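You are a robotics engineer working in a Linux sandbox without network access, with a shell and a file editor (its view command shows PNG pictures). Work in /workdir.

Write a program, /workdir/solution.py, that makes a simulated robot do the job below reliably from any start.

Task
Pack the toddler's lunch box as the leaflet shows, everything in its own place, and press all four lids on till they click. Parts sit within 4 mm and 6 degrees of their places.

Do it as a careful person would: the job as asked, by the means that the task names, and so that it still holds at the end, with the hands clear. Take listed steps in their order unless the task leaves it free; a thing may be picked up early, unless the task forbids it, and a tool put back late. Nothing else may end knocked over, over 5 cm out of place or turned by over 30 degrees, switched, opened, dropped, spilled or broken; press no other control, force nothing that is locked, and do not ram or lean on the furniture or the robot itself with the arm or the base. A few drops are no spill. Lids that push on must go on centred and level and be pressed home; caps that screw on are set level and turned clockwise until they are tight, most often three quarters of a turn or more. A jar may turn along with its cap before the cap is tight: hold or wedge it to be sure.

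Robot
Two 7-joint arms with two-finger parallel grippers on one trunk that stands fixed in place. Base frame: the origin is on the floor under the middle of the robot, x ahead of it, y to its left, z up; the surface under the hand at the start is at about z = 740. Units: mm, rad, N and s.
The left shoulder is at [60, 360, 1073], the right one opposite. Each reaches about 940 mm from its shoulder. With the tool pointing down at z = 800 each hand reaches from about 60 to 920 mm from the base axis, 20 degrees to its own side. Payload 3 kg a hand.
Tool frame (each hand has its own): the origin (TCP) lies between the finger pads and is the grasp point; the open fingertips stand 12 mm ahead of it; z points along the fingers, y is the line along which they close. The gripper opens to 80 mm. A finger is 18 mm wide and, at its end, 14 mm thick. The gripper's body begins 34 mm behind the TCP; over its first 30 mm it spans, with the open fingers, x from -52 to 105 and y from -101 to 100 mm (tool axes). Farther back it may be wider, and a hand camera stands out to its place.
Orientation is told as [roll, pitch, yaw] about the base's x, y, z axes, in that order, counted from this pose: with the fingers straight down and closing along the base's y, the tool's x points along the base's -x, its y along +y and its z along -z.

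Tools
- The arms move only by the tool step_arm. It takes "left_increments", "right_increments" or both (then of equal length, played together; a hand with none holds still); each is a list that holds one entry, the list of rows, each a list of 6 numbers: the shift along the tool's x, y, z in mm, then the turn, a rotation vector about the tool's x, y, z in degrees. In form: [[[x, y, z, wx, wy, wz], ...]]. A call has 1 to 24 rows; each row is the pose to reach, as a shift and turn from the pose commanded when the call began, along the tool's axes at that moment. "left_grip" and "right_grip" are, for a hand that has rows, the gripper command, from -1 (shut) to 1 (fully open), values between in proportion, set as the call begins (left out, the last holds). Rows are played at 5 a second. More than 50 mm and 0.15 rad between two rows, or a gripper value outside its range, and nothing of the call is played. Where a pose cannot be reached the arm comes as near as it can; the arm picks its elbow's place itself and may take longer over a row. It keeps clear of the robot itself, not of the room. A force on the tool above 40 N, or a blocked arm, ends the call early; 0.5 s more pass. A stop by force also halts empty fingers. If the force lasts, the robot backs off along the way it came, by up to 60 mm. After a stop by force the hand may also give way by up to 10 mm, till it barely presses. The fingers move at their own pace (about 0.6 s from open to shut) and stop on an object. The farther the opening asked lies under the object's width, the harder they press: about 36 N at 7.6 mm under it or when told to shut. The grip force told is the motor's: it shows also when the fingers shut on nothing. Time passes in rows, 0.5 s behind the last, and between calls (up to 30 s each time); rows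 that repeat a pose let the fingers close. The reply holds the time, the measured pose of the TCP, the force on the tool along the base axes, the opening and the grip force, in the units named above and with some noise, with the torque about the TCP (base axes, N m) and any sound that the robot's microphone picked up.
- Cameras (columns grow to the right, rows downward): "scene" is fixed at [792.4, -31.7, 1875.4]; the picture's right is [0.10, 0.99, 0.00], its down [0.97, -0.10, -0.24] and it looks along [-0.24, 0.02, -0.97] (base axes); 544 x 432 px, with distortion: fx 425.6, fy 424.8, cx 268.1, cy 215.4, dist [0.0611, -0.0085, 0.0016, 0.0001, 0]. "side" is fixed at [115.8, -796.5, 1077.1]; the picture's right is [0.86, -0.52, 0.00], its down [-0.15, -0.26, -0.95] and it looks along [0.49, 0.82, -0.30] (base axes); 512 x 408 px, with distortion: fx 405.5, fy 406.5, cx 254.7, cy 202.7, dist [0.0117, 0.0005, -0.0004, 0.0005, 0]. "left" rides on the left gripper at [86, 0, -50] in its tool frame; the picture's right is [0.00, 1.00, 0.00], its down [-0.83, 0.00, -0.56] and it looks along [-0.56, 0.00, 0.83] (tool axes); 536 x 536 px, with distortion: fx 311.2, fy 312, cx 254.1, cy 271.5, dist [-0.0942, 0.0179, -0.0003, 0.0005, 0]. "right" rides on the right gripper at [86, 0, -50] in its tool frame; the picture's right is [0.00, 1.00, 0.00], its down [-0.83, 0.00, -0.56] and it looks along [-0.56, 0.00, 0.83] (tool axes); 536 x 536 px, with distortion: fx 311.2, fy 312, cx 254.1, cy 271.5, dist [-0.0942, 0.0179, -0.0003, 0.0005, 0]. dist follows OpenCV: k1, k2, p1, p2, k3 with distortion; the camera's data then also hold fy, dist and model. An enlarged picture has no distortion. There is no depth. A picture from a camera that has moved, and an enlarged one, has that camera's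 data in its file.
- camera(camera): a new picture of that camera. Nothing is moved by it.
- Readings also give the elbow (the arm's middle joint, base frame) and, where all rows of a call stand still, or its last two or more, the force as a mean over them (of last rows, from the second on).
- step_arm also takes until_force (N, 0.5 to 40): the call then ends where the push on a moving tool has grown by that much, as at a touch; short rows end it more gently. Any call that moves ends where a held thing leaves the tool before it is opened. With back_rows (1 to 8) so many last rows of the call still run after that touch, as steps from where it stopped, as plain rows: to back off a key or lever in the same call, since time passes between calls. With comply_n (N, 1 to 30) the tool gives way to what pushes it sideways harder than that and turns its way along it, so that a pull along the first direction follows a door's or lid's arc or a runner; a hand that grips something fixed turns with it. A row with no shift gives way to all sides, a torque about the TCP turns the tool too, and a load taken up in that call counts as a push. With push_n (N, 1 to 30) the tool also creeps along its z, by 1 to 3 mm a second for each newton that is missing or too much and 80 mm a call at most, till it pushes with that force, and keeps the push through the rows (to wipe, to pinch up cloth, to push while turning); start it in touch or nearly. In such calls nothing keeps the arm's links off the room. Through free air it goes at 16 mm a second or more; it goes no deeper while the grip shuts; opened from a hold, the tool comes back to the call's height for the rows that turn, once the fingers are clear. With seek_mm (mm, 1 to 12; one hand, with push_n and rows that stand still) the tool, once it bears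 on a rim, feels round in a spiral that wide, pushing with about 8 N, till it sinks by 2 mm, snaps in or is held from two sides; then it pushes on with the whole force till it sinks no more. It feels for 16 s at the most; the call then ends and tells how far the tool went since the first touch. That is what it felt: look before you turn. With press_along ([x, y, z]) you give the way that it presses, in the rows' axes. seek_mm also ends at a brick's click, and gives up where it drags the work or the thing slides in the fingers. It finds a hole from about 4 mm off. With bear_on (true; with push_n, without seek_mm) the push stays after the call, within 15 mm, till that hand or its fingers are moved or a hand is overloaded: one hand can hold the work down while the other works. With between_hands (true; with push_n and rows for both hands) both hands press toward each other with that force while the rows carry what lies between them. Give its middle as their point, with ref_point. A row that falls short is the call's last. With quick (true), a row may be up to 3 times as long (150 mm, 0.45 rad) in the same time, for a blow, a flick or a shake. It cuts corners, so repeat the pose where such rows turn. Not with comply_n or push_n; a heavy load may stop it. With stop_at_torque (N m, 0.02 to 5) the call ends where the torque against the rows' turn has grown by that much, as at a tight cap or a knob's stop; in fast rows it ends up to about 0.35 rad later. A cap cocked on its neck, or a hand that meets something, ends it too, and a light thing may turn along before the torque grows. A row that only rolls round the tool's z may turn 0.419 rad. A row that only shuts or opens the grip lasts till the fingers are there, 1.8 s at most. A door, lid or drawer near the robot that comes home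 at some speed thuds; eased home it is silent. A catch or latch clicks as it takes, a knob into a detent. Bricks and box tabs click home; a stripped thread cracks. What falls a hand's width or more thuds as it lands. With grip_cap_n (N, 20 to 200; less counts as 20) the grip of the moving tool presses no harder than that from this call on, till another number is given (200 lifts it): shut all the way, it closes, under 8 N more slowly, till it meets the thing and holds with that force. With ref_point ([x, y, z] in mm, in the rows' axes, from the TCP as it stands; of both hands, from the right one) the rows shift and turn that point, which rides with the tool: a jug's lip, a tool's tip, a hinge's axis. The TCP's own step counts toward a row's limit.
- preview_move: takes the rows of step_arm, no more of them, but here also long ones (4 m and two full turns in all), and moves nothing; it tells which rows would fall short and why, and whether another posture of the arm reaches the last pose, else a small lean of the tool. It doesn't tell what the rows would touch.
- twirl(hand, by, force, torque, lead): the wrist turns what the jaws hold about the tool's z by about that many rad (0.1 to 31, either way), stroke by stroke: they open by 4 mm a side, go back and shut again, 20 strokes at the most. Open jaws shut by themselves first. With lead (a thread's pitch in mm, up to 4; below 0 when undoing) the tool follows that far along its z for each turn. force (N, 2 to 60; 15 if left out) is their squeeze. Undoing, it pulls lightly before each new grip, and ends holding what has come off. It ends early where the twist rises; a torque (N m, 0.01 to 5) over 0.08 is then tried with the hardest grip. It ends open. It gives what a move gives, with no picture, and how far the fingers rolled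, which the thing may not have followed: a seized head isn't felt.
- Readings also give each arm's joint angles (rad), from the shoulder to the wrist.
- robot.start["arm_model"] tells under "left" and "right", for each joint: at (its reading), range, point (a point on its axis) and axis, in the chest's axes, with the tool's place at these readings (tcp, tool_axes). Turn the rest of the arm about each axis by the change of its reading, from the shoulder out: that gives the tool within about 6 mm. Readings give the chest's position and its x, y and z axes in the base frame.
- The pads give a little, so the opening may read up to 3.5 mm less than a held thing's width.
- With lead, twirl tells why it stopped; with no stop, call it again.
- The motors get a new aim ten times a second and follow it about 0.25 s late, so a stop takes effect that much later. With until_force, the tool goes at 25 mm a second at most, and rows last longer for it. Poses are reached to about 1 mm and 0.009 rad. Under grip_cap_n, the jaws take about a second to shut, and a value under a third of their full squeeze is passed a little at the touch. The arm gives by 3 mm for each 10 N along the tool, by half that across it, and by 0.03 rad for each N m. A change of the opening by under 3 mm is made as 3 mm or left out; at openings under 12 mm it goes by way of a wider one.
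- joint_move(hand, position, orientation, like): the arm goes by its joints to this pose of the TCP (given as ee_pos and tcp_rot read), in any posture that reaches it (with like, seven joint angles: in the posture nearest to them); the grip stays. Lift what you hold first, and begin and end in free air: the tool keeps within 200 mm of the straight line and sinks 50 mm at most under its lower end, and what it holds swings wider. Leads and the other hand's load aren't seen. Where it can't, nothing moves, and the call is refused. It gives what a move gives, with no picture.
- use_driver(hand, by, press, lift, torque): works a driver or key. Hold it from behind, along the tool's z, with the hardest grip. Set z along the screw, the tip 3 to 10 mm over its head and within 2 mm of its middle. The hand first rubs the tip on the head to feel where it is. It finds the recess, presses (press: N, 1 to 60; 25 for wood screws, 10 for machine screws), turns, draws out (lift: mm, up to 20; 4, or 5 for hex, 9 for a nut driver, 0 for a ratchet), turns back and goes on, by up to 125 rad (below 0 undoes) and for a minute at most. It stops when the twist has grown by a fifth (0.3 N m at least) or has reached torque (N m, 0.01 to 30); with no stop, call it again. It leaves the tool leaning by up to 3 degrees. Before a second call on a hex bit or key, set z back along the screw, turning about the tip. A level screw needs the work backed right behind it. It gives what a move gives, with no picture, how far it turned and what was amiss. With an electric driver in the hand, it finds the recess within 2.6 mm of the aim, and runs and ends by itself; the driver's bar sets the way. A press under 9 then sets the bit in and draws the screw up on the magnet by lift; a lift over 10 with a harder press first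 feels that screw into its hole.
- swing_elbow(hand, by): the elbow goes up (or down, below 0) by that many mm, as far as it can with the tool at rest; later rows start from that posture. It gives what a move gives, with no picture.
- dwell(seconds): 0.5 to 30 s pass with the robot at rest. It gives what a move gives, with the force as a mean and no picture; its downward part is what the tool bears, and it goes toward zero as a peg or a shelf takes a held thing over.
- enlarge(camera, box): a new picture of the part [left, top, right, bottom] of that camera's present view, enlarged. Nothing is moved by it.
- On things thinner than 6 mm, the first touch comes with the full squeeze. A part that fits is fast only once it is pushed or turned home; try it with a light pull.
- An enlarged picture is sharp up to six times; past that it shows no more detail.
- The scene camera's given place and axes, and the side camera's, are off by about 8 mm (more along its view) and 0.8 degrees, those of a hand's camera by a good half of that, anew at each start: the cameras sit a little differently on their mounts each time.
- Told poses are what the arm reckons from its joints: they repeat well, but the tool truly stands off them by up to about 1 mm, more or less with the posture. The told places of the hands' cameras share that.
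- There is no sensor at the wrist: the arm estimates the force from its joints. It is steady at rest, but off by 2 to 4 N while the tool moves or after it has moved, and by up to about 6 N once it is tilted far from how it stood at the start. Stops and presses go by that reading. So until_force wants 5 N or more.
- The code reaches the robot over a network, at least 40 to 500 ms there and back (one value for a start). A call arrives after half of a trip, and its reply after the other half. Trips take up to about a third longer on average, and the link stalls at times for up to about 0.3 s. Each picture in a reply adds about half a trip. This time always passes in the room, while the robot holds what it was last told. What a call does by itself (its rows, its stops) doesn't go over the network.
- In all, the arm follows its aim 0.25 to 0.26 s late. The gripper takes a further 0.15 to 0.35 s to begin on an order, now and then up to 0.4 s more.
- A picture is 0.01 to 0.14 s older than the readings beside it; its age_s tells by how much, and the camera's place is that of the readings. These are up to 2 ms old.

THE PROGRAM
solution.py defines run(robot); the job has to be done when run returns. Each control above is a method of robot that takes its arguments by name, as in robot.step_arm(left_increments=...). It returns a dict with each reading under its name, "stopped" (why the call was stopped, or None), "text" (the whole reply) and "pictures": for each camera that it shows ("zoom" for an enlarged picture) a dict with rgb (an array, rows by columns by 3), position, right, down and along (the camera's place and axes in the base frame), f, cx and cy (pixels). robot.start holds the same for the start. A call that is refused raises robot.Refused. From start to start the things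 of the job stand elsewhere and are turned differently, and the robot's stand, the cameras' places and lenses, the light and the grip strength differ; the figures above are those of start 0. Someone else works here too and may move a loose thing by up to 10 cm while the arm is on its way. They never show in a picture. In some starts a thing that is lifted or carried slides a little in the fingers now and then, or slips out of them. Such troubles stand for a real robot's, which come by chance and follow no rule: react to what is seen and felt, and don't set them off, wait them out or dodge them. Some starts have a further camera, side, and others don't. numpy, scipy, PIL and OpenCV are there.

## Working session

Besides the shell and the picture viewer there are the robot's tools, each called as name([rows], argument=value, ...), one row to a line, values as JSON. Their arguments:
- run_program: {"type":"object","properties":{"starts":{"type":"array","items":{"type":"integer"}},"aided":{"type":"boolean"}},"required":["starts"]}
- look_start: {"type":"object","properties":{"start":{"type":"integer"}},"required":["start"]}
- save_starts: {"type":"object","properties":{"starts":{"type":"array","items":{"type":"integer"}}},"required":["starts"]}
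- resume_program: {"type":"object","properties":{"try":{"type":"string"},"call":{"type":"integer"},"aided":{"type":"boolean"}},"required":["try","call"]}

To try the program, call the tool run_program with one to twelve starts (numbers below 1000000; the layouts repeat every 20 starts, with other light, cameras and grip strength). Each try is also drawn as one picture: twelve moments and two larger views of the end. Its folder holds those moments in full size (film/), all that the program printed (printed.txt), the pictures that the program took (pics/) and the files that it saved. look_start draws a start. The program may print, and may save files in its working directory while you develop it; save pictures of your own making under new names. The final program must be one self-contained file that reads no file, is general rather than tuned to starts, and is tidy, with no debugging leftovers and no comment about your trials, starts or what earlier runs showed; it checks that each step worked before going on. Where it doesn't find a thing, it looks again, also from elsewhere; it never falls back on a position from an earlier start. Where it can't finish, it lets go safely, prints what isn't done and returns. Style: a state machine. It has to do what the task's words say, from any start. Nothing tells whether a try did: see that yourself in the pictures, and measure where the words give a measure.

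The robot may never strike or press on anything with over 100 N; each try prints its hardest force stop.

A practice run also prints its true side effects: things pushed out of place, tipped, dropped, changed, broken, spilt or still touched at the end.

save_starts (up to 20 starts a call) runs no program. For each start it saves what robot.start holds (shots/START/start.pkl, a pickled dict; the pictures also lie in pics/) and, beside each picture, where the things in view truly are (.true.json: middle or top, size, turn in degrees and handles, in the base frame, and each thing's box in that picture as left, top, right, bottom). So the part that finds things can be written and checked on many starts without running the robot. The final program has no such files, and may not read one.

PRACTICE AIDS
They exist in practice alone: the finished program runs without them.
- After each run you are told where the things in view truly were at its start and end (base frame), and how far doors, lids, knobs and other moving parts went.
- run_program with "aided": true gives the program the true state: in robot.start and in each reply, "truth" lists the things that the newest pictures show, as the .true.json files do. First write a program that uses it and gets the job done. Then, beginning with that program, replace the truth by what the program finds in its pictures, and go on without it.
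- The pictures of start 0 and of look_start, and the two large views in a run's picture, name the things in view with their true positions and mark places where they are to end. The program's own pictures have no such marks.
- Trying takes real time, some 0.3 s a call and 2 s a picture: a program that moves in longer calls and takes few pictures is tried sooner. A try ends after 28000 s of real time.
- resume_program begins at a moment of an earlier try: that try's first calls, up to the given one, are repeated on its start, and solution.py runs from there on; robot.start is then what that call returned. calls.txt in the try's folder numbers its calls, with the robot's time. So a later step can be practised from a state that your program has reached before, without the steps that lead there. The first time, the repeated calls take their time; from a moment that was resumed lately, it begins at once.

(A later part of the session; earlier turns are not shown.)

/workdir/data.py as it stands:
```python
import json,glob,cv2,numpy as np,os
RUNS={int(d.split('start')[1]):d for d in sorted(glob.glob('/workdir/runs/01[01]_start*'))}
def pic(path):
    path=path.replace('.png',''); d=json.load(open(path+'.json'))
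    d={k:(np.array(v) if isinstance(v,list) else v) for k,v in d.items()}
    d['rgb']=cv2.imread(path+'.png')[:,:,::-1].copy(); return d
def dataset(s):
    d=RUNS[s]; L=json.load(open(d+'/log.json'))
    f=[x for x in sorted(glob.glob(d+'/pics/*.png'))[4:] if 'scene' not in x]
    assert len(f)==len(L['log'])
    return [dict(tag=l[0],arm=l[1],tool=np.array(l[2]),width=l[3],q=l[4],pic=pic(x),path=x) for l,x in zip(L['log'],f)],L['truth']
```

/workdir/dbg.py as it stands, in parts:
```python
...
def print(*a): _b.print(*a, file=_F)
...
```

```bash
cd /workdir; cat src/e_plan.py
```

```text
# ----------------------------------------------------------------------------- planning

def surface(solids, spacing):
    """Points spread over the faces of blocks."""
    points = []
    for solid in solids:
        low, high = solid.min(0), solid.max(0)
        axes = [np.linspace(a, b, int(np.ceil((b - a) / spacing)) + 1) for a, b in zip(low, high)]
        grid = np.stack(np.meshgrid(*axes), -1).reshape(-1, 3)
        points.append(grid[np.any((grid == low) | (grid == high), axis=1)])
    return np.vstack(points)


CAMERA = pose((86, 0, -50), turn((0, -34 * DEG, 0)))
BODY = np.vstack([surface([block((-29, 29), (-100, 100), (-56, -35)), block((-51, -30), (-45, 45), (-80, -58))], 11.0),
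                  apply(CAMERA, surface([block((-12, 12), (-12, 12), (-18, 0))], 9.0))])
WRIST = surface([block((-33, 33), (-100, 100), (-105, -60)), block((-60, 60), (-60, 60), (-260, -110))], 30.0)


@lru_cache
def finger_points(opening):
    return surface(hand_blocks(opening)[1:], 4.8)


class Terrain:
    """The height of all that stands on the table, widened by three margins."""

    TIGHT, EASY, WIDE = 2, 5, 8

    def __init__(self, things, least=0.0):
        self.origin = WORK_AREA[0]
        heights = np.zeros(np.diff(WORK_AREA, axis=0)[0].astype(int), np.float32)
        solids = [apply(thing.frame, solid) for thing in things for solid in thing.kind.solids]
        for solid in sorted(solids, key=lambda solid: solid[:, 2].max()):
            corners = ((solid[:, 1::-1] - self.origin[::-1]) * 16).astype(np.int32)
            cv2.fillConvexPoly(heights, cv2.convexHull(corners), float(solid[:, 2].max() - TABLE), shift=4)
        heights = np.maximum(heights, least)
        self.heights = {margin: cv2.dilate(heights, disc(margin)) for margin in (0, self.TIGHT, self.EASY, self.WIDE)}

    def under(self, points, margin):
        heights = self.heights[margin]
        cells = np.clip(np.rint(points[:, :2] - self.origin).astype(int), 0, np.array(heights.shape) - 1)
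        return TABLE + heights[cells[:, 0], cells[:, 1]]

    def room(self, frame, points, margin):
        """How far points of a frame could sink before they touch."""
        placed = apply(frame, points)
        return (placed[:, 2] - self.under(placed, margin)).min()

    def hand_room(self, frame, opening, margin=TIGHT):
        return min(self.room(frame, finger_points(round(opening)), margin), self.room(frame, BODY, self.WIDE) - 1.5,
                   self.room(frame, WRIST, self.WIDE) - 10)


@dataclass
class Hold:
    """How the jaws take a kind of thing: they close along its y."""
    height: float               # of the TCP over its foot
    width: float
    squeeze: float              # the opening asked; for soft things, the least
    offsets: tuple = (0,)       # along its length
    rolls: tuple = (0,)         # leans and
    skews: tuple = (0,)         # turns of the hand, in degrees, that it follows when the jaws shut
    soft: bool = False

    @property
    def release(self):
        return max(self.width + 6, 14)


ROLLS = (0, -3, 3, -6, 6, -9, 9, -12, 12, -16, 16, -20, 20)
HOLDS = {
    LONG_DIVIDER: Hold(32, 4, 0, (0, -15, 15, -55, 55), ROLLS),
    SHORT_DIVIDER: Hold(32, 4, 0, (-19, 19, 0), ROLLS),
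    ORANGE_POT: Hold(41, 50, 44), GREEN_POT: Hold(41, 50, 44), PURPLE_POT: Hold(41, 50, 44),
    POT_LID: Hold(16.5, 57, 50), SANDWICH: Hold(24, 50, 42, (0, -8, 8), ROLLS[:5], soft=True),
    RICE_CAKE: Hold(17, 50, 36, soft=True), MUFFIN: Hold(31, 50, 33, skews=(0, -8, 8, -16, 16), soft=True),
    FORK: Hold(18, 16, 10, (-16, -2, -34), ROLLS), SPOON: Hold(18, 16, 10, (-16, -2, -34), ROLLS),
    ICE_PACK: Hold(46, 20, 13, (0, -18, 18, -34, 34, -47, 47), ROLLS), COVER: Hold(36, 14, 0, (0, -15, 15), ROLLS[:5]),
}


@dataclass
class Option:
    """One way to take a thing or to put it down."""
    cost: float
    tool: np.ndarray
    opening: float = 0.0        # of the jaws on their way down
    fall: float = 0.0           # how far the tool stays above where it would be with more room


@dataclass
class Plan:
    cost: float
    arm: Arm
    thing: Thing
    grasp: np.ndarray           # the tool in the thing's frame
    pick: Option
    place: Option
    spot: np.ndarray = None     # where the thing is put down on its way, if it is


def spins(kind):
    count = kind.symmetry or 24
    return [level(0, 0, 0, 2 * np.pi * k / count) for k in range(count)]


def grasps(kind):
    """The tool frames in which a thing can be held, with what each costs."""
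    hold = HOLDS[kind]
    for rank, offset in enumerate(hold.offsets):
        for flip in (0, np.pi) if kind.symmetry == 1 else (0,):
            for pitch in range(-88, 89, 8) if kind.falls else range(-48, 49, 8):
                pads = level(offset, 0, hold.height - 6, flip) @ pose(rotation=turn((0, pitch * DEG, 0)))
                lift = 6 + min(abs(pitch), 40) / 25
                yield pads @ pose((0, 0, lift)) @ DOWN, 0.1 * abs(offset - hold.offsets[0]) + 0.1 * abs(pitch)


def aligned(thing):
    """A thing's frame; a round one is turned so that its y is level."""
    if thing.kind.symmetry:
        return thing.frame
    return thing.frame @ level(0, 0, 0, np.arctan2(thing.frame[2, 1], thing.frame[2, 0]) if tilt_of(thing.frame) > 0.03
                               else -yaw_of(thing.frame))


def strain(arm, frame, like=None):
    """What an arm's posture costs, more if it is unlike a given one; infinite where it does not reach."""
    if not arm.reaches(frame) or tilt_of(frame @ DOWN) > 50 * DEG:
        return np.inf
    if like is not None:
        return strain(arm, frame) + 0.4 * angle_between(frame, like) / DEG
    twist, reserve = abs(arm.twist(frame)) / DEG, arm.reserve(frame)
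    return (0.3 * tilt_of(frame @ DOWN) / DEG + 0.02 * twist + 0.2 * max(twist - 125, 0) + 0.3 * max(12 - reserve, 0)
            + 0.6 * max(8 - arm.wrist_bend(frame) / DEG, 0) + 0.02 * max(-arm.side * frame[1, 3] - 100, 0))


def best_pick(arm, thing, grasp, terrain, like=None):
    """The best tool pose from which the shutting jaws bring a thing into this grasp."""
    hold, frame, options = HOLDS[thing.kind], aligned(thing), []
    for spin in spins(thing.kind):
        exact = frame @ spin @ grasp
        if abs(exact[2, 1]) < 0.45 and exact[2, 2] < -0.5 and arm.reserve(exact) > -70:
            for roll, skew in product(hold.rolls, hold.skews):
                pads = exact @ pose(rotation=turn((roll * DEG, 0, skew * DEG)))
                cost = abs(roll) + 0.15 * roll ** 2 + 1.5 * abs(skew) + 30 * abs(exact[2, 1])
                options.append(Option(strain(arm, pads, like) + cost, pads))
    spare = np.clip(thing.kind.size[2] + 6 - hold.height, 1.5, 5)
    best = Option(np.inf, frame)
    for option in sorted(options, key=lambda option: option.cost):
        for extra, margin, penalty in ((19, Terrain.EASY, 0), (14, Terrain.TIGHT, 6), (9, Terrain.TIGHT, 16)):
            if option.cost + penalty < best.cost:
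                opening = max(hold.width + extra, 14)
                lift = max(1.5 - terrain.hand_room(option.tool, opening, margin), 0)
                if lift < spare and option.cost + penalty + 3 * lift < best.cost:
                    best = Option(option.cost + penalty + 3 * lift, shifted(option.tool, UP * lift), opening, lift)
    return best


def set_down(arm, kind, pads, terrain, like):
    """The lowest that the tool can come towards this pose with room to let go."""
    if not arm.reaches(pads) and not arm.reaches(shifted(pads, UP * 30)):
        return Option(np.inf, pads)
    hold = HOLDS[kind]
    fall = max(1 - min(terrain.hand_room(pads, opening) for opening in (max(hold.width - 8 * hold.soft, 0), hold.release)), 0)
    pads = shifted(pads, UP * fall)
    return Option(strain(arm, pads, like) + fall, pads, hold.release, fall)


def best_place(arm, kind, goals, grasp, terrain, like=None):
    """goals are the frames at which the thing may be put, each with its cost."""
    options = []
    for goal, cost in goals:
        options.append(set_down(arm, kind, goal @ grasp, terrain, like))
        options[-1].cost += cost
    return min(options, key=lambda option: option.cost)


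def equals(kind, goal):
    return [(goal @ spin, 0.0) for spin in spins(kind)]


def free_spots(thing, others, terrain, arms):
    """Free, level places for a thing among the others, the handiest first."""
    heights = terrain.heights[0][::2, ::2]
    edges = cv2.morphologyEx(heights, cv2.MORPH_GRADIENT, np.ones((3, 3))) > 1
    room = 2 * cv2.distanceTransform(1 - edges.astype(np.uint8), cv2.DIST_L2, 5)
    middles = [other.middle[:2] for other in others + [thing] if other.kind is not LEAFLET]
    among = cv2.convexHull(np.array(middles, np.float32))
    box = next(other.footprint for other in others if other.kind is BOX)
    needed = np.linalg.norm(thing.kind.size[:2]) / 2 + 8
    rated = []
    for i, j in 10 * np.argwhere(((heights < BOARD.size[2] + 1) & (room > needed))[::10, ::10]):
        place = WORK_AREA[0] + 2 * np.array([i, j])
        if covers(among, place) and not covers(box, place):
            far = max(np.linalg.norm(place - arm.shoulder[:2]) for arm in arms)
            cost = (max(needed + 45 - room[i, j], 0) + 0.25 * max(far - 760, 0)
                    + 0.03 * np.linalg.norm(place - thing.middle[:2]))
            rated.append((cost, np.r_[place, TABLE + heights[i, j]]))
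    chosen = []
    for _, place in sorted(rated, key=lambda entry: entry[0]):
        if len(chosen) < 5 and all(np.linalg.norm(place - other) > 70 for other in chosen):
            chosen.append(place)
    return [level(*place, yaw) for place in chosen for yaw in np.arange(8 if thing.kind.symmetry else 1) * np.pi / 4]


class Planner:
    """Finds the arm and the grasp with which a thing gets to its goal, if need be with a stop on the way."""

    DETOUR = 30.0   # the cost of a stop

    def __init__(self, arms, things, thing, goal):
        self.arms, self.thing, self.kind, self.goals = arms, thing, thing.kind, equals(thing.kind, goal)
        self.others = [other for other in things if other is not thing]
        self.without, terrain = Terrain(self.others), Terrain(things)
        holds = [(arm, grasp, cost) for arm in arms for grasp, cost in grasps(self.kind)]
        picks = [(arm, grasp, cost, best_pick(arm, thing, grasp, terrain)) for arm, grasp, cost in holds]
        self.picks = sorted((entry for entry in picks if entry[3].cost < np.inf), key=lambda e: e[2] + e[3].cost)[:24]
        straight = [(arm, grasp, cost + best_place(arm, self.kind, self.goals, grasp, self.without).cost)
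                    for arm, grasp, cost in holds if tilt_of(grasp @ DOWN) < 10 * DEG]
        self.straight = sorted(straight, key=lambda entry: entry[2])[:8]

    def towards(self, goals, spot=None):
        places = [best_place(arm, self.kind, goals, grasp, self.without) for arm, grasp, _, _ in self.picks]
        return [Plan(cost + pick.cost + place.cost, arm, self.thing, grasp, pick, place, spot)
                for (arm, grasp, cost, pick), place in zip(self.picks, places) if place.cost < np.inf]

    def stops(self, spot):
        """The frames in which the thing may be put down at a spot, each with its cost."""
        leans = [(0, 0.0)]
        if tilt_of(self.thing.frame) > 45 * DEG:
            leans += [(lean * DEG, 1.2 * abs(lean)) for lean in (-24, -12, 12, 24)]
            leans += [(side * tilt_of(self.thing.frame), 70.0) for side in (-1, 1)]
        turns = [np.eye(4)] if self.kind.symmetry else spins(self.kind)
        return [(spot @ spin @ (lying(self.kind.points, (0, lean, 0)) if lean else np.eye(4)), cost)
                for lean, cost in leans for spin in turns]

    def onward(self, spot):
        """What it would cost to go on from a spot with a straight hand."""
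        thing = Thing(self.kind, spot)
        return min([150] + [cost + best_pick(arm, thing, grasp, self.without).cost for arm, grasp, cost in self.straight])

    def best(self):
        plans = [plan for plan in self.towards(self.goals) if plan.place.fall < 62]
        for plan in plans:
            plan.cost += tilt_of(plan.grasp @ DOWN) / DEG
        if self.kind not in DIVIDERS and all(plan.cost > self.straight[0][2] + self.DETOUR for plan in plans):
            for spot in free_spots(self.thing, self.others, self.without, self.arms):
                ways = [plan for plan in self.towards(self.stops(spot), spot) if plan.place.fall < 4]
                if ways:
                    plans.append(min(ways, key=lambda plan: plan.cost))
                    plans[-1].cost += self.DETOUR + self.onward(spot)
        return min(plans, key=lambda plan: plan.cost, default=None)


@lru_cache
def skin(kind):
    return surface(kind.solids, 7.0) if kind.size[0] > 60 else kind.points


def clear_height(frame, opening, load, terrain):
    """The height of the tool at which it and the points of its load pass well over everything."""
    room = terrain.hand_room(frame, opening, Terrain.WIDE)
    if load is not None:
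        room = min(room, terrain.room(frame, load, Terrain.WIDE))
    return frame[2, 3] - room + 10


def route(arm, goal, opening, load, terrain):
    """The corners of a low, free way from the hand's pose to the goal, or to just above what is there."""
    def drawn_in(frame, distance):
        return shifted(frame, distance * unit((arm.shoulder - frame[:3, 3]) * (1, 1, 0)))

    def frames_along(corners):
        return [frame for start, end in zip(corners, corners[1:]) for frame in arm.line(start, end, 14.0)]

    best_cost, best = np.inf, None
    for first, last in sorted(product((0, 70, 150), repeat=2), key=sum):
        if 0.3 * (first + last) + goal[2, 3] < best_cost:
            corners = [arm.pose, drawn_in(arm.pose, first), drawn_in(goal, last), goal]
            height = max(clear_height(frame, opening, load, terrain) for frame in frames_along(corners))
            corners = [raised_to(frame, max(frame[2, 3], height)) for frame in corners]
            cost = (max(height, goal[2, 3]) + 0.3 * (first + last)
                    + 100 * sum(not arm.reaches(frame) for frame in frames_along(corners)))
            if cost < best_cost:
                best_cost, best = cost, corners
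    return best + [best[-1], raised_to(goal, max(goal[2, 3], clear_height(goal, opening, load, terrain)))]
```

```bash
cd /workdir; cat dbg.py rep.py sh.py lg.py ed.py; ls runs
```

```text
# ---- development hooks (not part of the final program)
import time as _t, pickle as _pk, traceback as _tb
np.set_printoptions(precision=1, suppress=True, linewidth=200)
_S = dict(n=0, views=[], fits=[], truth=[], depth=0, P=None)
_NM = {'long divider':'long divider','short divider':'short divider','purple pot':'purple snack pot','green pot':'green snack pot','orange pot':'orange snack pot',
 'sandwich':'sandwich square','rice cake':'rice cake','muffin':'mini muffin','ice pack':'ice pack','spoon':'chunky spoon','fork':'chunky fork','pot lid':'snack pot lid','lunch box':'lunch box'}
import builtins as _b
_F = open('dbg.txt', 'w', buffering=1)
def print(*a): _b.print(*a, file=_F)
class _R:
    def __init__(s, r): s._r = r; s.start = r.start; s.Refused = r.Refused
    def __getattr__(s, k):
        f = getattr(s._r, k)
        def g(**a):
            _S['n'] += 1
            try: r = f(**a)
            except Exception as e: print('   !!', k, e); raise
            if 'truth' in r and k in ('camera', 'enlarge'): _S['truth'] = r['truth']
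            if k == 'step_arm':
                h = 'left' if 'left_increments' in a else 'right'
                ex = [l[:150] for l in r['text'].split('\n') if not l.startswith(('left_', 'right_', 'chest', 'clock', 'stop', 'truth')) and 'joints allow' not in l and l.strip()]
                if r['stopped'] or ex or 'push_n' in a:
                    print('     #%d %s %s F%s w%.1f/%.1f %s %s' % (_S['n'], h[0], np.array(r[h+'_ee_pos']), np.array(r[h+'_ft_force']), r[h+'_grip_width'], r[h+'_grip_force'], (r['stopped'] or '')[11:75], ex or ''))
            return r
        return g
def _err(kind, frame):
    c = [t for t in _S['truth'] if t['name'] == _NM.get(kind.name)]
    if not c: return ''
    m = apply(frame, kind.middle); t = min(c, key=lambda t: np.linalg.norm(m - t['centre']))
    y = wrap(yaw_of(frame) - t['yaw']*DEG, np.pi/(2 if kind in (SANDWICH, BOX) else 1))/DEG if kind.symmetry else 0
    if kind is POT_LID and np.linalg.norm(m - t['centre']) > 30: return ''
    return 'err%s y%.1f t%.0f/%d' % (m - t['centre'], y, tilt_of(frame)/DEG, t['tilt'])
_look = Bench.look
def _lk(s, arm):
    v = _look(s, arm); v.n = _S['n']
    _S['views'].append(dict(n=v.n, arm=arm.name, tool=v.tool, opening=arm.opening, mount=arm.mount, balance=arm.balance, truth=_S['truth'], state=_S.get('state'), kind=_S['P'].kind.name if _S['P'].todo else None,
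        in_hand=_S['P'].in_hand, things=[(t.kind.name, t.frame.copy(), t in s.packed) for t in s.things]))
    return v
Bench.look = _lk
import sys as _sys
def _wrapfit(name):
    f0 = globals()[name]
    def f(kind, frame, views, *a, **k):
        who = _sys._getframe(1).f_code.co_name
        r = f0(kind, frame, views, *a, **k)
        if who == '<genexpr>' or who == '<listcomp>': who = _sys._getframe(2).f_code.co_name
        if who not in ('settle', 'search', 'review') or who == 'review' and r.score < .25 and r.seen > 50:
            _S['fits'].append((who, kind.name, frame, r.frame, r.score, [v.n for v in views]))
            print('    %s %s v%s s%.2f n%d d%s a%.1f %s' % (who, kind.name, views[-1].n, r.score, r.seen, r.middle - apply(frame, kind.middle), angle_between(r.frame, frame)/DEG, _err(kind, r.frame)))
        return r
    globals()[name] = f
_wrapfit('fit'); _wrapfit('settle')
def _wrapstate(name):
    f0 = getattr(Packer, name)
    def f(s):
        _S['state'] = name
        if name in ('find', 'recover'): print('%s %s #%d t%.0f cpu%.0f' % (name.upper(), s.kind.name if s.todo else '', _S['n'], s.bench.readings.get('clock', 0), _t.process_time()))
        if name in ('find',): _dump(s)
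        r = f0(s); p = s.plan
        if name == 'survey': print(' mounts', [a.mount*[1,1,1,57,57,57] for a in s.bench.arms], 'missing', {k.name: n for k, n in s.bench.missing().items() if n})
        if name == 'choose': print('  plan %s c%.0f at%s pick t%.0f c%.0f o%.0f l%.1f g(%.0f,p%.0f) place z%.0f fall%.0f %s' % (p.arm.name, p.cost, p.thing.middle, tilt_of(p.pick.tool@DOWN)/DEG, p.pick.cost, p.pick.opening, p.pick.fall, p.grasp[0,3], tilt_of(p.grasp@DOWN)/DEG, p.place.tool[2,3], p.place.fall, '' if p.spot is None else 'VIA %s' % p.spot[:3,3]))
        if name == 'grasp': print('    grasp #%d w%.1f/%.1f' % (_S['n'], p.arm.opening, p.arm.read('grip_force')))
        if name == 'lower': print('    lower #%d d%s w%.1f/%.1f' % (_S['n'], p.arm.pose[:3,3]-p.place.tool[:3,3], p.arm.opening, p.arm.read('grip_force')))
        if name == 'check':
            l = inverse(s.bench.box.frame) @ p.thing.frame; st = STEPS[len(STEPS)-len(s.todo)-1] if r == s.find else s.todo[0]
            o = '    CHECK off%s' % (l[:3,3]-st.place[:3,3])
            B = [t for t in _S['truth'] if t['name'] == 'lunch box']; c = [t for t in _S['truth'] if t['name'] == _NM.get(p.thing.kind.name)]
            if B and c:
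                y = yaw_of(s.bench.box.frame); g = level(*B[0]['centre'][:2], TABLE, y + wrap(B[0]['yaw']*DEG - y, np.pi/2)) @ st.place
                o += ' TRUE-' + _err(p.thing.kind, g)
            print(o)
        return r
    f.__name__ = name
    setattr(Packer, name, f)
for _n in [n for n, v in vars(Packer).items() if callable(v) and n[0] != '_' and n != 'run' and v.__code__.co_argcount == 1 and n not in ('adapt_pick', 'sweep')]: _wrapstate(_n)
def _dump(s):
    b = s.bench
    _S.setdefault('snaps', {})[_S['n']] = dict(todo=len(s.todo), box=b.box.frame.copy(), loose=[(t.kind.name, t.frame.copy()) for t in b.loose], packed=[(t.kind.name, t.frame.copy()) for t in b.packed], arms=[(a.mount, a.balance) for a in b.arms])
def run(robot):
    P = _S['P'] = Packer(_R(robot))
    try:
        if 'RESUME' in globals():
            N = {k.name: k for k in KINDS}; d, n = RESUME; z = _pk.loads(bytes.fromhex(d)); b = P.bench; _S['n'] = n
            P.todo = P.todo[-z['todo']:]; b.box = Thing(BOX, z['box']); b.loose = [Thing(N[k], f) for k, f in z['loose']]; b.packed = [Thing(N[k], f) for k, f in z['packed']]
            for a, (m, bl) in zip(b.arms, z['arms']): a.mount, a.balance = m, bl
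            P.find_box = P.find
        P.run()
    except Exception: print(_tb.format_exc())
    print('END #%d t%.0f cpu%.0f' % (_S['n'], P.bench.readings.get('clock', 0), _t.process_time()))
    _pk.dump(dict(left=len(P.todo), views=_S['views'], fits=_S['fits'], snaps=_S.get('snaps')), open('log.pkl', 'wb'))
"""short report of a batch: rep.py RUN [starts]"""
import sys,glob,re,numpy as np
for d in sorted(glob.glob('/workdir/runs/%s_start*'%sys.argv[1]),key=lambda d:int(d.split('start')[1])):
    if sys.argv[2:] and d.split('start')[1] not in sys.argv[2:]: continue
    L=open(d+'/dbg.txt').read().split('\n'); print('==',d.split('/')[-1],[l for l in L if l.startswith('END')]); kind=''; n=0; out=[]
    for l in L:
        if l.startswith('FIND'): kind=l[5:].split(' #')[0]; continue
        if 'mounts' in l:
            if '{}' not in l: out.append('  '+l[l.index('missing'):])
        elif 'CHECK' in l:
            off=np.array(re.search(r'off\[(.*?)\]',l)[1].split(),float); m=re.search(r'TRUE-err\[(.*?)\] y(\S+) t\d+/(\d+)',l)
            if np.linalg.norm(off)>2.8 or m and (np.linalg.norm(np.array(m[1].split(),float))>2.8 or abs(float(m[2]))>3.5 or int(m[3])>3): out.append('  %s:%s'%(kind,l[9:]))
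        elif 'VIA' in l: out.append('  %s: via%s'%(kind,l.split('VIA')[1]))
        elif l and not l.startswith((' ','END','RECOVER','The lunch')) or '!!' in l or 'File' in l: out.append('  '+(kind+': ' if l.startswith('no ') else '')+l[:130])
        elif l.startswith('     #') and re.search('thud|limit|reach|left the tool.*xx',l): out.append('  %s:%s'%(kind,l[4:170]))
    prev=None
    for o in out:
        if o!=prev: print(o)
        prev=o
"""sh.py RUN_startN PATTERN [nth..]: show the FIND blocks whose text matches"""
import sys,glob,re
d=glob.glob('/workdir/runs/'+sys.argv[1]+'*')[0]; B=re.split(r'\n(?=FIND)',open(d+'/dbg.txt').read())
M=[b for b in B if re.search(sys.argv[2],b)]
if sys.argv[3:]: M=[M[int(i)] for i in sys.argv[3:]]
for b in M: print('\n'.join(l[:int(175)].replace('    ',' ') for l in b.split('\n')))
import glob,pickle,os,time,sys
exec(''.join(open(f).read() for f in sorted(glob.glob('/workdir/src/*.py'))))
from data import pic; from m import montage
np.set_printoptions(precision=1,suppress=True,linewidth=200)
_s=open('/workdir/vt.py').read(); exec(_s[_s.index('def draw'):_s.index('def boxtruth')]); exec(_s[_s.index('KIND={'):_s.index('def standing')])
N={k.name:k for k in KINDS}
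class Log:
    def __init__(s,d):
        s.d=glob.glob('/workdir/runs/'+d+'*')[0]; z=pickle.load(open(s.d+'/log.pkl','rb'))
        s.V={v['n']:v for v in z['views']}; s.fits=z['fits']; s.snaps=z['snaps']; s.cal=None
        if s.snaps: s.cal=dict(zip(('left','right'),s.snaps[min(s.snaps)]['arms']))
        f=sorted(glob.glob(s.d+'/pics/*.png'),key=lambda x:int(os.path.basename(x).split('_')[0])); f=[x for x in f if not os.path.basename(x).startswith('000')]
        s.files=dict(zip(sorted(s.V),f[-len(s.V):]))
    def view(s,n):
        v=s.V[n]; m,b=s.cal[v['arm']] if s.cal else (v['mount'],v['balance'])
        w=View(pic(s.files[n]),v['tool'],v['opening'],m,b); w.n=n; return w
    def things(s,n): return [Thing(N[k],f) for k,f,p in s.V[n]['things']]
    def true(s,n,kind,near=None):
        c=[t for t in s.V[n]['truth'] if KIND.get(t['name']) is kind]
        if near is not None: c=[min(c,key=lambda t:np.linalg.norm(near-t['centre']))]
        return c
    def survey(s): return [s.view(n) for n,v in s.V.items() if v['state']=='survey']
def sub(p,*pairs):
    p='/workdir/'+p; s=open(p).read()
    for a,b in zip(pairs[::2],pairs[1::2]):
        assert s.count(a)==1,(p,a,s.count(a)); s=s.replace(a,b)
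    open(p,'w').write(s)
def cut(p,a,b,new):
    p='/workdir/'+p; s=open(p).read(); i=s.index(a); j=s.index(b,i+1) if b else len(s)
    open(p,'w').write(s[:i]+new+s[j:])
002_start8
003_start8
004_start0
005_start0
006_start0
007_start0
008_start0
009_start0
010_start26
011_start20
011_start21
011_start22
011_start23
011_start24
011_start25
011_start27
011_start28
011_start29
011_start31
011_start34
011_start38
012_start40
014_start40
015_start41
015_start42
015_start43
015_start44
015_start45
015_start46
015_start47
015_start48
```

```bash
cd /workdir; python sh.py 015_start47 'rice cake' | head -90; cat runs/015_start47/printed.txt | tail -30; ls runs/015_start47
```

```text
FIND rice cake #253 t459 cpu39
  plan left c33 at[790.2 492.3 748.3] pick t0 c0 o69 l0.0 g(0,p0) place z793 fall32 
 relocate rice cake v255 s0.95 n169 d[ 0.2 -0.7 -0.5] a2.9 err[-1.6  0.6 -0.1] y0.0 t0/0
 close_in rice cake v257 s0.63 n169 d[0.4 0.4 0.1] a0.0 err[-1.2  1.  -0.1] y0.0 t0/0
  #262 l [790.2 492.2 756.7] F[ 0.3 -1.4  0.3] w47.3/0.0 row 3 (left hand): the held thing left the tool; the commanded p 
  #263 l [790.4 492.2 757. ] F[ 0.1 -1.5  0.3] w43.2/28.3 row 3 (left hand): the held thing left the tool; the commanded p 
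 grasp #263 w43.2/28.3
rice cake: it slipped out of the fingers
RECOVER rice cake #264 t476 cpu40
FIND rice cake #266 t479 cpu40
  plan left c33 at[609.7 262.9 758. ] pick t0 c0 o69 l0.0 g(0,p0) place z793 fall32 
 relocate rice cake v268 s0.91 n169 d[ 0.5 -0.2 -0.2] a2.2 err[-0.9  0.7 -0.2] y0.0 t0/0
 close_in rice cake v270 s0.94 n169 d[ 0.  -0.4  0.2] a0.1 err[-0.9  0.3  0. ] y0.0 t0/0
  #276 l [609.7 262.5 767.3] F[-2.3  0.2 -1.8] w44.1/1.8 row 3 (left hand): the held thing left the tool; the commanded p 
 grasp #277 w41.2/4.0
  #278 l [609.2 262.3 789.8] F[-0.4 -0.9 -2.2] w40.9/1.7 row 3 (left hand): the held thing left the tool; the commanded p 
rice cake: it did not come up
RECOVER rice cake #278 t495 cpu40
rice cake: it slipped out of the fingers
RECOVER rice cake #279 t496 cpu40
FIND rice cake #281 t500 cpu40
  plan left c33 at[792.5 491.3 748.3] pick t0 c0 o69 l0.0 g(0,p0) place z793 fall32 
 relocate rice cake v301 s0.94 n169 d[ 0.7 -0.6 -0.7] a3.0 err[-1.8  0.7 -0.4] y0.0 t0/0
 close_in rice cake v303 s0.62 n169 d[ 0.5 -0.2 -0.3] a0.1 err[-1.3  0.5 -0.7] y0.0 t0/0
  #309 l [793.7 490.5 756.3] F[-1.3 -0.6 -0.9] w43.7/1.7 row 3 (left hand): the held thing left the tool; the commanded p 
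  #310 l [793.2 490.7 757.4] F[-1.9  1.   0.6] w34.9/13.0 row 3 (left hand): the held thing left the tool; the commanded p 
 grasp #310 w34.9/13.0
 load_in_hand rice cake v313 s0.80 n134 d[-1.3  0.9 -1.4] a0.1 err[-3.3  2.3  1.7] y0.0 t0/0
 load_in_hand rice cake v313 s0.80 n131 d[-0.8  0.6 -2. ] a0.7 err[-2.7  1.9  1. ] y0.0 t1/0
 follow_box lunch box v313 s1.00 n102 d[ 0.2  0.1 -0. ] a0.0 err[-0.9  1.  -0.2] y-0.3 t0/0
 lower #317 d[-0.   0.2 -0.2] w41.2/0.8
 follow_box lunch box v321 s1.00 n229 d[-0.3  0.2  0.1] a0.0 err[-1.1  1.3 -0. ] y-0.2 t0/0
 check rice cake v321 s0.55 n144 d[ 0.4 -3.2 -0. ] a0.4 err[-2.5 -0.8 -0. ] y0.0 t0/0
 CHECK off[ 0.3 -3.2 -0. ] TRUE-err[-1.6  0.9  0. ] y0.0 t0/0
FIND rice cake #341 t599 cpu44
  plan left c17 at[610.8 261.  758. ] pick t0 c0 o69 l0.0 g(0,p0) place z793 fall16 
 relocate rice cake v343 s0.92 n169 d[ 0.5 -0.  -0.1] a0.2 err[-1.8  1.  -0.1] y0.0 t0/0
 close_in rice cake v345 s0.94 n169 d[-0.1 -0.2  0.1] a0.2 err[-1.9  0.8 -0. ] y0.0 t0/0
  #350 l [611.1 260.5 767.1] F[-0.9  0.   0.3] w47.2/1.1 row 3 (left hand): the held thing left the tool; the commanded p 
  #351 l [611.1 260.5 767.1] F[-1.2  0.   0.2] w43.7/2.1 row 3 (left hand): the held thing left the tool; the commanded p 
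 grasp #351 w43.7/2.1
 load_in_hand rice cake v354 s0.80 n131 d[-0.1  0.1  0.7] a0.3 err[-1.8  1.1 -0.1] y0.0 t0/0
 load_in_hand rice cake v354 s0.69 n139 d[-0.3  0.3 -3.6] a16.7 err[-1.9  1.3 -4.4] y0.0 t17/0
 follow_box lunch box v354 s1.00 n100 d[ 0.2 -0.6 -0.1] a0.1 err[-1.   1.  -0.2] y-0.3 t0/0
 lower #358 d[0.3 0.1 0.6] w43.7/2.6
 follow_box lunch box v362 s1.00 n229 d[-0.2  0.1 -0. ] a0.0 err[-1.2  1.1 -0.2] y-0.2 t0/0
 check rice cake v362 s0.83 n149 d[-1.9  0.1 -0.1] a0.6 err[-1.9  1.2 -0.1] y0.0 t0/0
 CHECK off[-1.9  0.2 -0.1] TRUE-err[ 1.4 -0.1  0. ] y0.0 t0/0
calls.txt
dbg.txt
film
film.png
log.pkl
pics
printed.txt
solution.py
```

```bash
cd /workdir; python sh.py 015_start46 'did not come|not under' | head -70
```

```text
FIND green pot #106 t253 cpu32
  plan right c8 at[ 645.2 -339.4  758.8] pick t0 c0 o69 l0.0 g(0,p0) place z793 fall8 
 relocate green pot v108 s1.00 n114 d[-0.1  0.4  0. ] a0.1 err[ 0.1  0.  -0.1] y0.0 t0/0
 close_in green pot v110 s0.93 n113 d[-0.1  0.1  0.1] a0.3 err[ 0.   0.1 -0. ] y0.0 t0/0
 grasp #113 w48.8/17.2
  #114 r [ 645.2 -338.8  823.8] F[-1.6 -0.3  0. ] w43.5/0.1 row 4 (right hand): the held thing left the tool; the commanded  
green pot: it did not come up
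RECOVER green pot #114 t268 cpu32
FIND green pot #116 t272 cpu32
  plan right c8 at[ 647.2 -342.1  758.9] pick t0 c0 o69 l0.0 g(0,p0) place z793 fall8 
 relocate green pot v136 s1.00 n114 d[-0.3  0.3  0. ] a1.3 err[-0.1  0.2 -0.1] y0.0 t0/0
 close_in green pot v138 s0.08 n113 d[ 1.4 -0.1  0.3] a0.0 err[-15.6 -51.9   0.2] y0.0 t0/0
green pot: it is not under the hand
RECOVER green pot #138 t317 cpu34
FIND green pot #140 t321 cpu34
  plan right c8 at[ 646.9 -341.8  758.9] pick t0 c0 o69 l0.0 g(0,p0) place z793 fall8 
 relocate green pot v142 s0.03 n114 d[1.4 7.6 0.1] a157.6 err[-15.7 -44.2   0. ] y0.0 t0/0
  plan right c8 at[ 664.8 -289.9  759. ] pick t0 c0 o69 l0.0 g(0,p0) place z793 fall8 
 relocate green pot v144 s1.00 n114 d[-0.1 -0.5  0. ] a2.9 err[ 0.8 -0.4  0. ] y0.0 t0/0
 close_in green pot v146 s0.98 n113 d[-0.1  0.4 -0. ] a0.1 err[ 0.7  0.  -0. ] y0.0 t0/0
 grasp #149 w49.0/16.8
  #150 r [ 664.7 -290.   823.3] F[-0.7  1.2 -0.4] w43.1/0.1 row 4 (right hand): the held thing left the tool; the commanded  
green pot: it did not come up
RECOVER green pot #150 t338 cpu35
```

```bash
cd /workdir; python sh.py 015_start44 'rice cake' | head -60; sed -n 255,266p runs/015_start47/calls.txt | cut -c1-220; grep -h "grasp #" -B6 runs/015_start4*/dbg.txt | grep -A6 "close_in \(rice\|muffin\|sandwich\)" | grep "close_in\|grasp #\|left the" | cut -c1-75 | sed 's/ s[01].*//; s/ l \[.*F\[.*\]//; s/ r \[.*F\[.*\]//; s/row.*//' | tr -s ' ' | tr '\n' ' ' | sed 's/close_in/\n/g'
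```

```text
FIND rice cake #262 t565 cpu38
  plan left c33 at[595.  237.3 757.9] pick t0 c0 o69 l0.0 g(0,p0) place z793 fall32 
 relocate rice cake v264 s0.96 n169 d[-0.6 -0.1 -0.1] a1.2 err[-1.6  0.2 -0.1] y0.0 t0/0
 close_in rice cake v266 s0.07 n169 d[-0.1 -0.3  0. ] a0.0 err[ -7.7 -96.1  -0.1] y0.0 t0/0
rice cake: it is not under the hand
RECOVER rice cake #266 t573 cpu38
FIND rice cake #268 t577 cpu38
  plan left c33 at[594.4 237.2 757.9] pick t0 c0 o69 l0.0 g(0,p0) place z793 fall32 
 relocate rice cake v270 s0.06 n169 d[1.4 0.7 0.1] a33.3 err[ -6.2 -95.1  -0. ] y0.0 t0/0
  plan left c33 at[600.5 333.  757.9] pick t0 c0 o69 l0.0 g(0,p0) place z793 fall32 
 relocate rice cake v272 s0.95 n169 d[-0.  -0.3  0. ] a7.2 err[-1.5 -0.3 -0.1] y0.0 t0/0
 close_in rice cake v274 s0.92 n169 d[-0.1  0.5  0.1] a0.1 err[-1.7  0.2 -0. ] y0.0 t0/0
  #279 l [600.4 333.4 766.8] F[ 0.6 -0.6  0.4] w46.6/1.3 row 3 (left hand): the held thing left the tool; the commanded p 
  #280 l [600.6 333.  767.6] F[ 0.  -0.6  1. ] w38.2/9.3 row 3 (left hand): the held thing left the tool; the commanded p 
 grasp #280 w38.2/9.3
 load_in_hand rice cake v283 s0.79 n141 d[-0.5 -0.5 -0.1] a0.4 err[-2.  -0.   0.5] y0.0 t0/0
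 load_in_hand rice cake v283 s0.73 n148 d[-0.4 -0.5 -4.7] a16.9 err[-1.9  0.  -4.1] y0.0 t17/0
 follow_box lunch box v283 s0.98 n106 d[-0.   0.5  0.1] a0.1 err[-1.6  0.4 -0. ] y-0.3 t0/0
 lower #287 d[0.4 0.5 0.2] w44.5/1.3
 follow_box lunch box v291 s1.00 n224 d[ 0.1 -0.7  0. ] a0.1 err[-1.5 -0.3 -0.1] y-0.3 t0/0
 check rice cake v291 s0.79 n145 d[ 0.8  0.9 -0.2] a0.4 err[-2.1  0.1 -0.2] y0.0 t0/0
 CHECK off[ 0.7  1.  -0.2] TRUE-err[-1.2 -0.8  0. ] y0.0 t0/0
FIND rice cake #312 t662 cpu42
  plan left c17 at[687.4 455.2 748.6] pick t0 c0 o69 l0.0 g(0,p0) place z793 fall16 
 relocate rice cake v315 s0.92 n169 d[-0.6  0.2 -0.7] a1.6 err[-1.2 -0.6 -0.1] y0.0 t0/0
 close_in rice cake v317 s0.92 n169 d[0.1 0.4 0.1] a0.2 err[-1.1 -0.2  0. ] y0.0 t0/0
  #323 l [687.4 455.9 758.5] F[ 0.7 -1.2  1. ] w38.4/9.8 row 3 (left hand): the held thing left the tool; the commanded p 
 grasp #323 w38.4/9.8
rice cake: it slipped out of the fingers
RECOVER rice cake #324 t688 cpu42
FIND rice cake #326 t692 cpu42
  plan left c17 at[706.  464.9 748.4] pick t0 c0 o69 l0.0 g(0,p0) place z793 fall16 
 relocate rice cake v346 s0.94 n169 d[-0.3 -0.1 -0.8] a4.0 err[-1.3 -0.2 -0.4] y0.0 t0/0
 close_in rice cake v348 s0.74 n169 d[ 0.3 -0.4 -0.3] a0.2 err[-1.  -0.6 -0.7] y0.0 t0/0
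  #353 l [706.6 463.7 756.6] F[-0.4 -1.1  0.3] w47.2/0.8 row 3 (left hand): the held thing left the tool; the commanded p 
  #354 l [706.5 463.7 757.6] F[-0.7 -0.3  0.3] w43.0/3.5 row 3 (left hand): the held thing left the tool; the commanded p 
 grasp #354 w43.0/3.5
rice cake: it slipped out of the fingers
RECOVER rice cake #355 t753 cpu44
FIND rice cake #357 t757 cpu44
  plan left c17 at[707.7 463.3 748.2] pick t0 c0 o69 l0.0 g(0,p0) place z793 fall16 
 relocate rice cake v377 s0.78 n169 d[-0.4 -0.1 -0.7] a10.7 err[-0.8  0.2 -0.5] y0.0 t0/0
 close_in rice cake v379 s0.71 n169 d[ 0.8 -0.4 -0.6] a0.1 err[ 0.1 -0.3 -1.1] y0.0 t0/0
  #385 l [708.3 462.8 755.6] F[ 0.  -2.2 -0.7] w44.2/0.3 row 3 (left hand): the held thing left the tool; the commanded p 
  #386 l [708.2 462.8 755.7] F[-0.6 -1.9 -0.8] w36.2/12.5 row 3 (left hand): the held thing left the tool; the commanded p 
 grasp #386 w36.2/12.5
 load_in_hand rice cake v389 s0.37 n142 d[-0.9  1.4 -0.1] a0.0 err[-1.7  1.7  9.1] y0.0 t0/1
 load_in_hand rice cake v389 s0.74 n143 d[-2.4  0.8 -6.7] a0.3 err[-3.2  1.   2.4] y0.0 t0/1
 follow_box lunch box v389 s0.97 n111 d[-1.3 -0.2  0.3] a0.1 err[-1.6 -0.2  0.2] y-0.3 t0/0
 lower #393 d[ 0.1 -0.   0. ] w40.8/0.9
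 follow_box lunch box v397 s1.00 n222 d[0.5 0.5 0.2] a0.0 err[-1.1  0.3  0. ] y-0.3 t0/0
 check rice cake v397 s0.52 n168 d[ 4.2  0.9 -0. ] a0.6 err[ 0.7  1.6 -0. ] y0.0 t0/0
 CHECK off[ 4.1  1.2 -0. ] TRUE-err[-2.2  0.2  0. ] y0.0 t0/0
255 463.7 s camera
256 465.4 s step_arm
257 465.5 s camera
258 466.6 s step_arm
259 468.3 s step_arm
260 469.7 s step_arm
261 470.9 s step_arm
262 472.4 s step_arm
263 473.6 s step_arm
264 475.6 s step_arm
265 477.2 s step_arm
266 478.8 s step_arm
 
 muffin v216  #221 w47.1/0.6   #222 w43.8/2.1   grasp #222 w43.8/2.1  
 rice cake v240  #245 w47.1/0.3   #246 w43.8/2.6   grasp #246 w43.8/2.6  
 sandwich v263  grasp #268 w48.9/6.0  
 rice cake v283  #289 w44.1/1.7   grasp #290 w41.4/3.6  
 sandwich v307  grasp #312 w48.9/5.9  
 muffin v222  grasp #228 w44.2/2.2  
 muffin v242  #247 w47.4/0.5   #248 w43.7/2.2   grasp #248 w43.7/2.2  
 rice cake v266  #271 w46.5/1.3   #272 w43.9/2.9   grasp #272 w43.9/2.9  
 sandwich v287  grasp #292 w48.8/7.5  
 rice cake v308  grasp #314 w43.9/8.8  
 sandwich v332  grasp #337 w49.0/7.8  
 muffin v245  #251 w42.9/2.9   grasp #251 w42.9/2.9  
 rice cake v274  #279 w46.6/1.3   #280 w38.2/9.3   grasp #280 w38.2/9.3  
 sandwich v296  grasp #301 w49.0/6.3  
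 rice cake v317  #323 w38.4/9.8   grasp #323 w38.4/9.8  
 rice cake v348  #353 w47.2/0.8   #354 w43.0/3.5   grasp #354 w43.0/3.5  
 rice cake v379  #385 w44.2/0.3   #386 w36.2/12.5   grasp #386 w36.2/12.5  
 sandwich v401  grasp #406 w49.0/6.5  
 muffin v284  #289 w47.1/1.0   grasp #291 w41.8/3.3  
 muffin v304  #310 w43.9/1.5   grasp #311 w42.0/3.4  
 muffin v324  #329 w47.1/0.9   grasp #330 w44.8/2.0  
 rice cake v345  #350 w40.7/8.4   grasp #350 w40.7/8.4  
 rice cake v358  grasp #363 w45.0/2.8  
 rice cake v389  #394 w47.1/0.7   grasp #396 w41.6/3.4  
 sandwich v411  grasp #416 w49.2/4.1  
 rice cake v431  #436 w47.1/1.1   grasp #438 w41.6/3.4  
 sandwich v454  grasp #459 w49.2/4.4  
 muffin v216  #221 w47.2/0.7   #222 w43.9/2.6   grasp #222 w43.9/2.6  
 muffin v236  #241 w47.2/0.3   #242 w43.7/2.4   grasp #242 w43.7/2.4  
 rice cake v257  #262 w47.3/0.0   #263 w43.2/28.3   grasp #263 w43.2/28.3  
 rice cake v270  #276 w44.1/1.8   grasp #277 w41.2/4.0  
 rice cake v303  #309 w43.7/1.7   #310 w34.9/13.0   grasp #310 w34.9/13.0  
 sandwich v325  grasp #330 w49.0/6.7  
 rice cake v345  #350 w47.2/1.1   #351 w43.7/2.1   grasp #351 w43.7/2.1  
 sandwich v366  grasp #371 w48.8/8.0 
```

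```bash
cd /workdir; cat > solution.py <<'EOF'
import numpy as np
def run(robot):
    def show(tag, r):
        print(tag, 't%.1f z%.1f w%.1f/%.1f' % (r['clock'], r['left_ee_pos'][2], r['left_grip_width'], r['left_grip_force']), (r['stopped'] or '')[:60])
    def grip(o, rows=1, z=0):
        r = robot.step_arm(left_increments=[[[0,0,z,0,0,0]]*rows], left_grip=o/40-1); show('grip %.1f' % o, r)
    def wait(n=3):
        for _ in range(n): show('   ', robot.dwell(seconds=0.5))
    show('start', robot.start)
    for seq in ((53.8, 50.6, 47.4), (53.8, 47.4), (53.8, 48.5), (53.8, 50.6, 47.4, 44.2), (53.8, 49.3, 46.2)):
        for o in seq:
            grip(o); wait(1 if o > 50 else 5)
        print()
EOF
```

```text
(no output)
```

resume_program(try="015_start47", call=259, aided=true)

```text
start 47: the program ran to its end; ended at 534 s after 56 calls; force stops 0; side effects: rice cake is still touched; picture: runs/016_start47/film.png
truly, at the start (base frame, mm): lunch box middle [702.0, 32.0, 768.0], turned -87.0 degrees; long divider middle [844.0, 327.0, 764.0], turned -88.0 degrees; short divider middle [772.0, 325.0, 764.0], turned -88.0 degrees; short divider middle [808.0, 326.0, 764.0], turned -88.0 degrees; purple snack pot middle [549.0, -348.0, 759.0], turned -64.0 degrees; green snack pot middle [641.0, -328.0, 759.0], turned -177.0 degrees; orange snack pot middle [650.0, -140.0, 759.0], turned 4.0 degrees; sandwich square middle [518.0, 327.0, 751.0], turned -157.0 degrees; rice cake middle [611.0, 262.0, 758.0], turned -9.0 degrees; sandwich square middle [564.0, 513.0, 751.0], turned -101.0 degrees; rice cake middle [792.0, 491.0, 748.0], turned -72.0 degrees; mini muffin middle [933.0, 300.0, 760.0], turned -94.0 degrees; ice pack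 middle [853.0, 29.0, 763.0], turned -114.0 degrees; chunky spoon middle [545.0, 108.0, 748.0], turned 119.0 degrees; chunky fork middle [519.0, -43.0, 748.0], turned 108.0 degrees; snack pot lid middle [537.0, -147.0, 745.0], turned 97.0 degrees
truly, at the end (base frame, mm): lunch box middle [703.0, 32.0, 768.0], turned -87.0 degrees; long divider middle [685.0, 45.0, 762.0], turned -87.0 degrees; short divider middle [686.0, 11.0, 762.0], turned 3.0 degrees; short divider middle [683.0, 80.0, 762.0], turned 3.0 degrees; purple snack pot middle [714.0, 116.0, 763.0], turned -47.0 degrees; green snack pot middle [718.0, 48.0, 763.0], turned -144.0 degrees; orange snack pot middle [720.0, -21.0, 763.0], turned 22.0 degrees; sandwich square middle [518.0, 327.0, 751.0], turned -157.0 degrees; rice cake middle [611.0, 262.0, 758.0], turned -9.0 degrees; sandwich square middle [564.0, 513.0, 751.0], turned -101.0 degrees; rice cake middle [794.0, 490.0, 748.0], turned -74.0 degrees; mini muffin middle [652.0, 44.0, 764.0], turned 59.0 degrees; ice pack middle [853.0, 29.0, 763.0], turned -114.0 degrees; chunky spoon middle [545.0, 108.0, 748.0], turned 119.0 degrees; chunky fork middle [519.0, -43.0, 748.0], turned 108.0 degrees; snack pot lid middle [714.0, 116.0, 782.0], turned 115.0 degrees
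start t468.3 z757.1 w68.8/0.0 
grip 53.8 t469.3 z757.1 w53.6/0.0 
    t470.4 z757.1 w53.6/0.0 
grip 50.6 t471.7 z757.1 w50.8/0.0 
    t472.8 z757.1 w50.8/0.1 
grip 47.4 t474.3 z756.8 w47.2/0.1 stopped in row 1 (left hand): the held thing left the tool; 
    t475.4 z757.2 w47.5/0.9 
    t476.4 z757.1 w47.3/0.2 
    t477.5 z757.1 w47.3/0.6 
    t478.6 z757.1 w47.3/0.7 
    t479.7 z757.1 w47.3/0.7 

grip 53.8 t480.7 z757.2 w53.5/0.1 
    t481.8 z757.2 w53.5/0.2 
grip 47.4 t482.9 z757.2 w47.5/0.5 
    t484.0 z757.2 w47.5/0.4 
    t485.1 z757.2 w47.5/0.7 
    t486.2 z757.2 w47.5/1.1 
    t487.2 z757.2 w47.5/0.5 
    t488.3 z757.2 w47.5/0.9 

grip 53.8 t489.3 z757.2 w53.6/0.1 
    t490.4 z757.3 w53.6/0.0 
grip 48.5 t496.0 z757.3 w48.8/0.7 
    t497.0 z757.3 w48.8/0.4 
    t498.1 z757.3 w48.8/0.7 
    t499.2 z757.3 w48.8/1.0 
    t500.3 z757.3 w48.8/0.0 
    t501.4 z757.3 w48.8/0.3 

grip 53.8 t502.3 z757.2 w53.8/0.1 
    t503.4 z757.2 w53.8/0.1 
grip 50.6 t504.7 z757.2 w50.8/0.1 
    t505.8 z757.2 w50.8/0.0 
grip 47.4 t507.2 z757.1 w47.2/0.0 
    t508.3 z757.4 w47.3/0.7 
    t509.4 z757.3 w47.3/0.7 
    t510.4 z757.3 w47.3/0.6 
    t511.5 z757.3 w47.3/1.2 
    t512.6 z757.3 w47.3/0.7 
grip 44.2 t513.6 z757.3 w44.1/2.6 
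    t514.7 z757.3 w43.9/1.9 
    t515.7 z757.3 w43.9/1.5 
    t516.8 z757.3 w43.9/2.2 
    t517.9 z757.3 w43.9/2.3 
    t519.0 z757.3 w43.9/1.7 

grip 53.8 t520.1 z757.4 w54.0/0.2 
    t521.2 z757.4 w54.0/0.1 
grip 49.3 t522.4 z757.4 w49.0/0.1 
    t523.5 z757.4 w49.0/0.3 
    t524.6 z757.4 w49.0/0.1 
    t525.6 z757.4 w49.0/0.1 
    t526.7 z757.4 w49.0/0.2 
    t527.8 z757.4 w49.0/0.4 
grip 46.2 t529.0 z757.3 w45.4/1.2 stopped in row 1 (left hand): the held thing left the tool; 
    t530.0 z757.3 w45.4/1.6 
    t531.1 z757.3 w45.4/1.0 
    t532.2 z757.3 w45.4/0.7 
    t533.3 z757.3 w45.4/1.6 
    t534.3 z757.3 w45.4/1.4
```

```bash
cd /workdir; cat > solution.py <<'EOF'
import numpy as np
def run(robot):
    def show(tag, r):
        print(tag, 't%.1f z%.1f w%.1f/%.1f' % (r['clock'], r['left_ee_pos'][2], r['left_grip_width'], r['left_grip_force']), (r['stopped'] or '')[:260])
    def wait(n=3):
        for _ in range(n): show('   ', robot.dwell(seconds=0.5))
    show('start', robot.start); print(robot.start['text'])
    wait(4)
    r = robot.step_arm(left_increments=[[[0,0,-12*k,0,0,0] for k in (1,2,3,4,4)]]); show('lift', r)
    wait(4)
    r = robot.camera(camera='left'); print([t for t in r['truth'] if t['name']=='rice cake'])
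EOF
```

```text
(no output)
```

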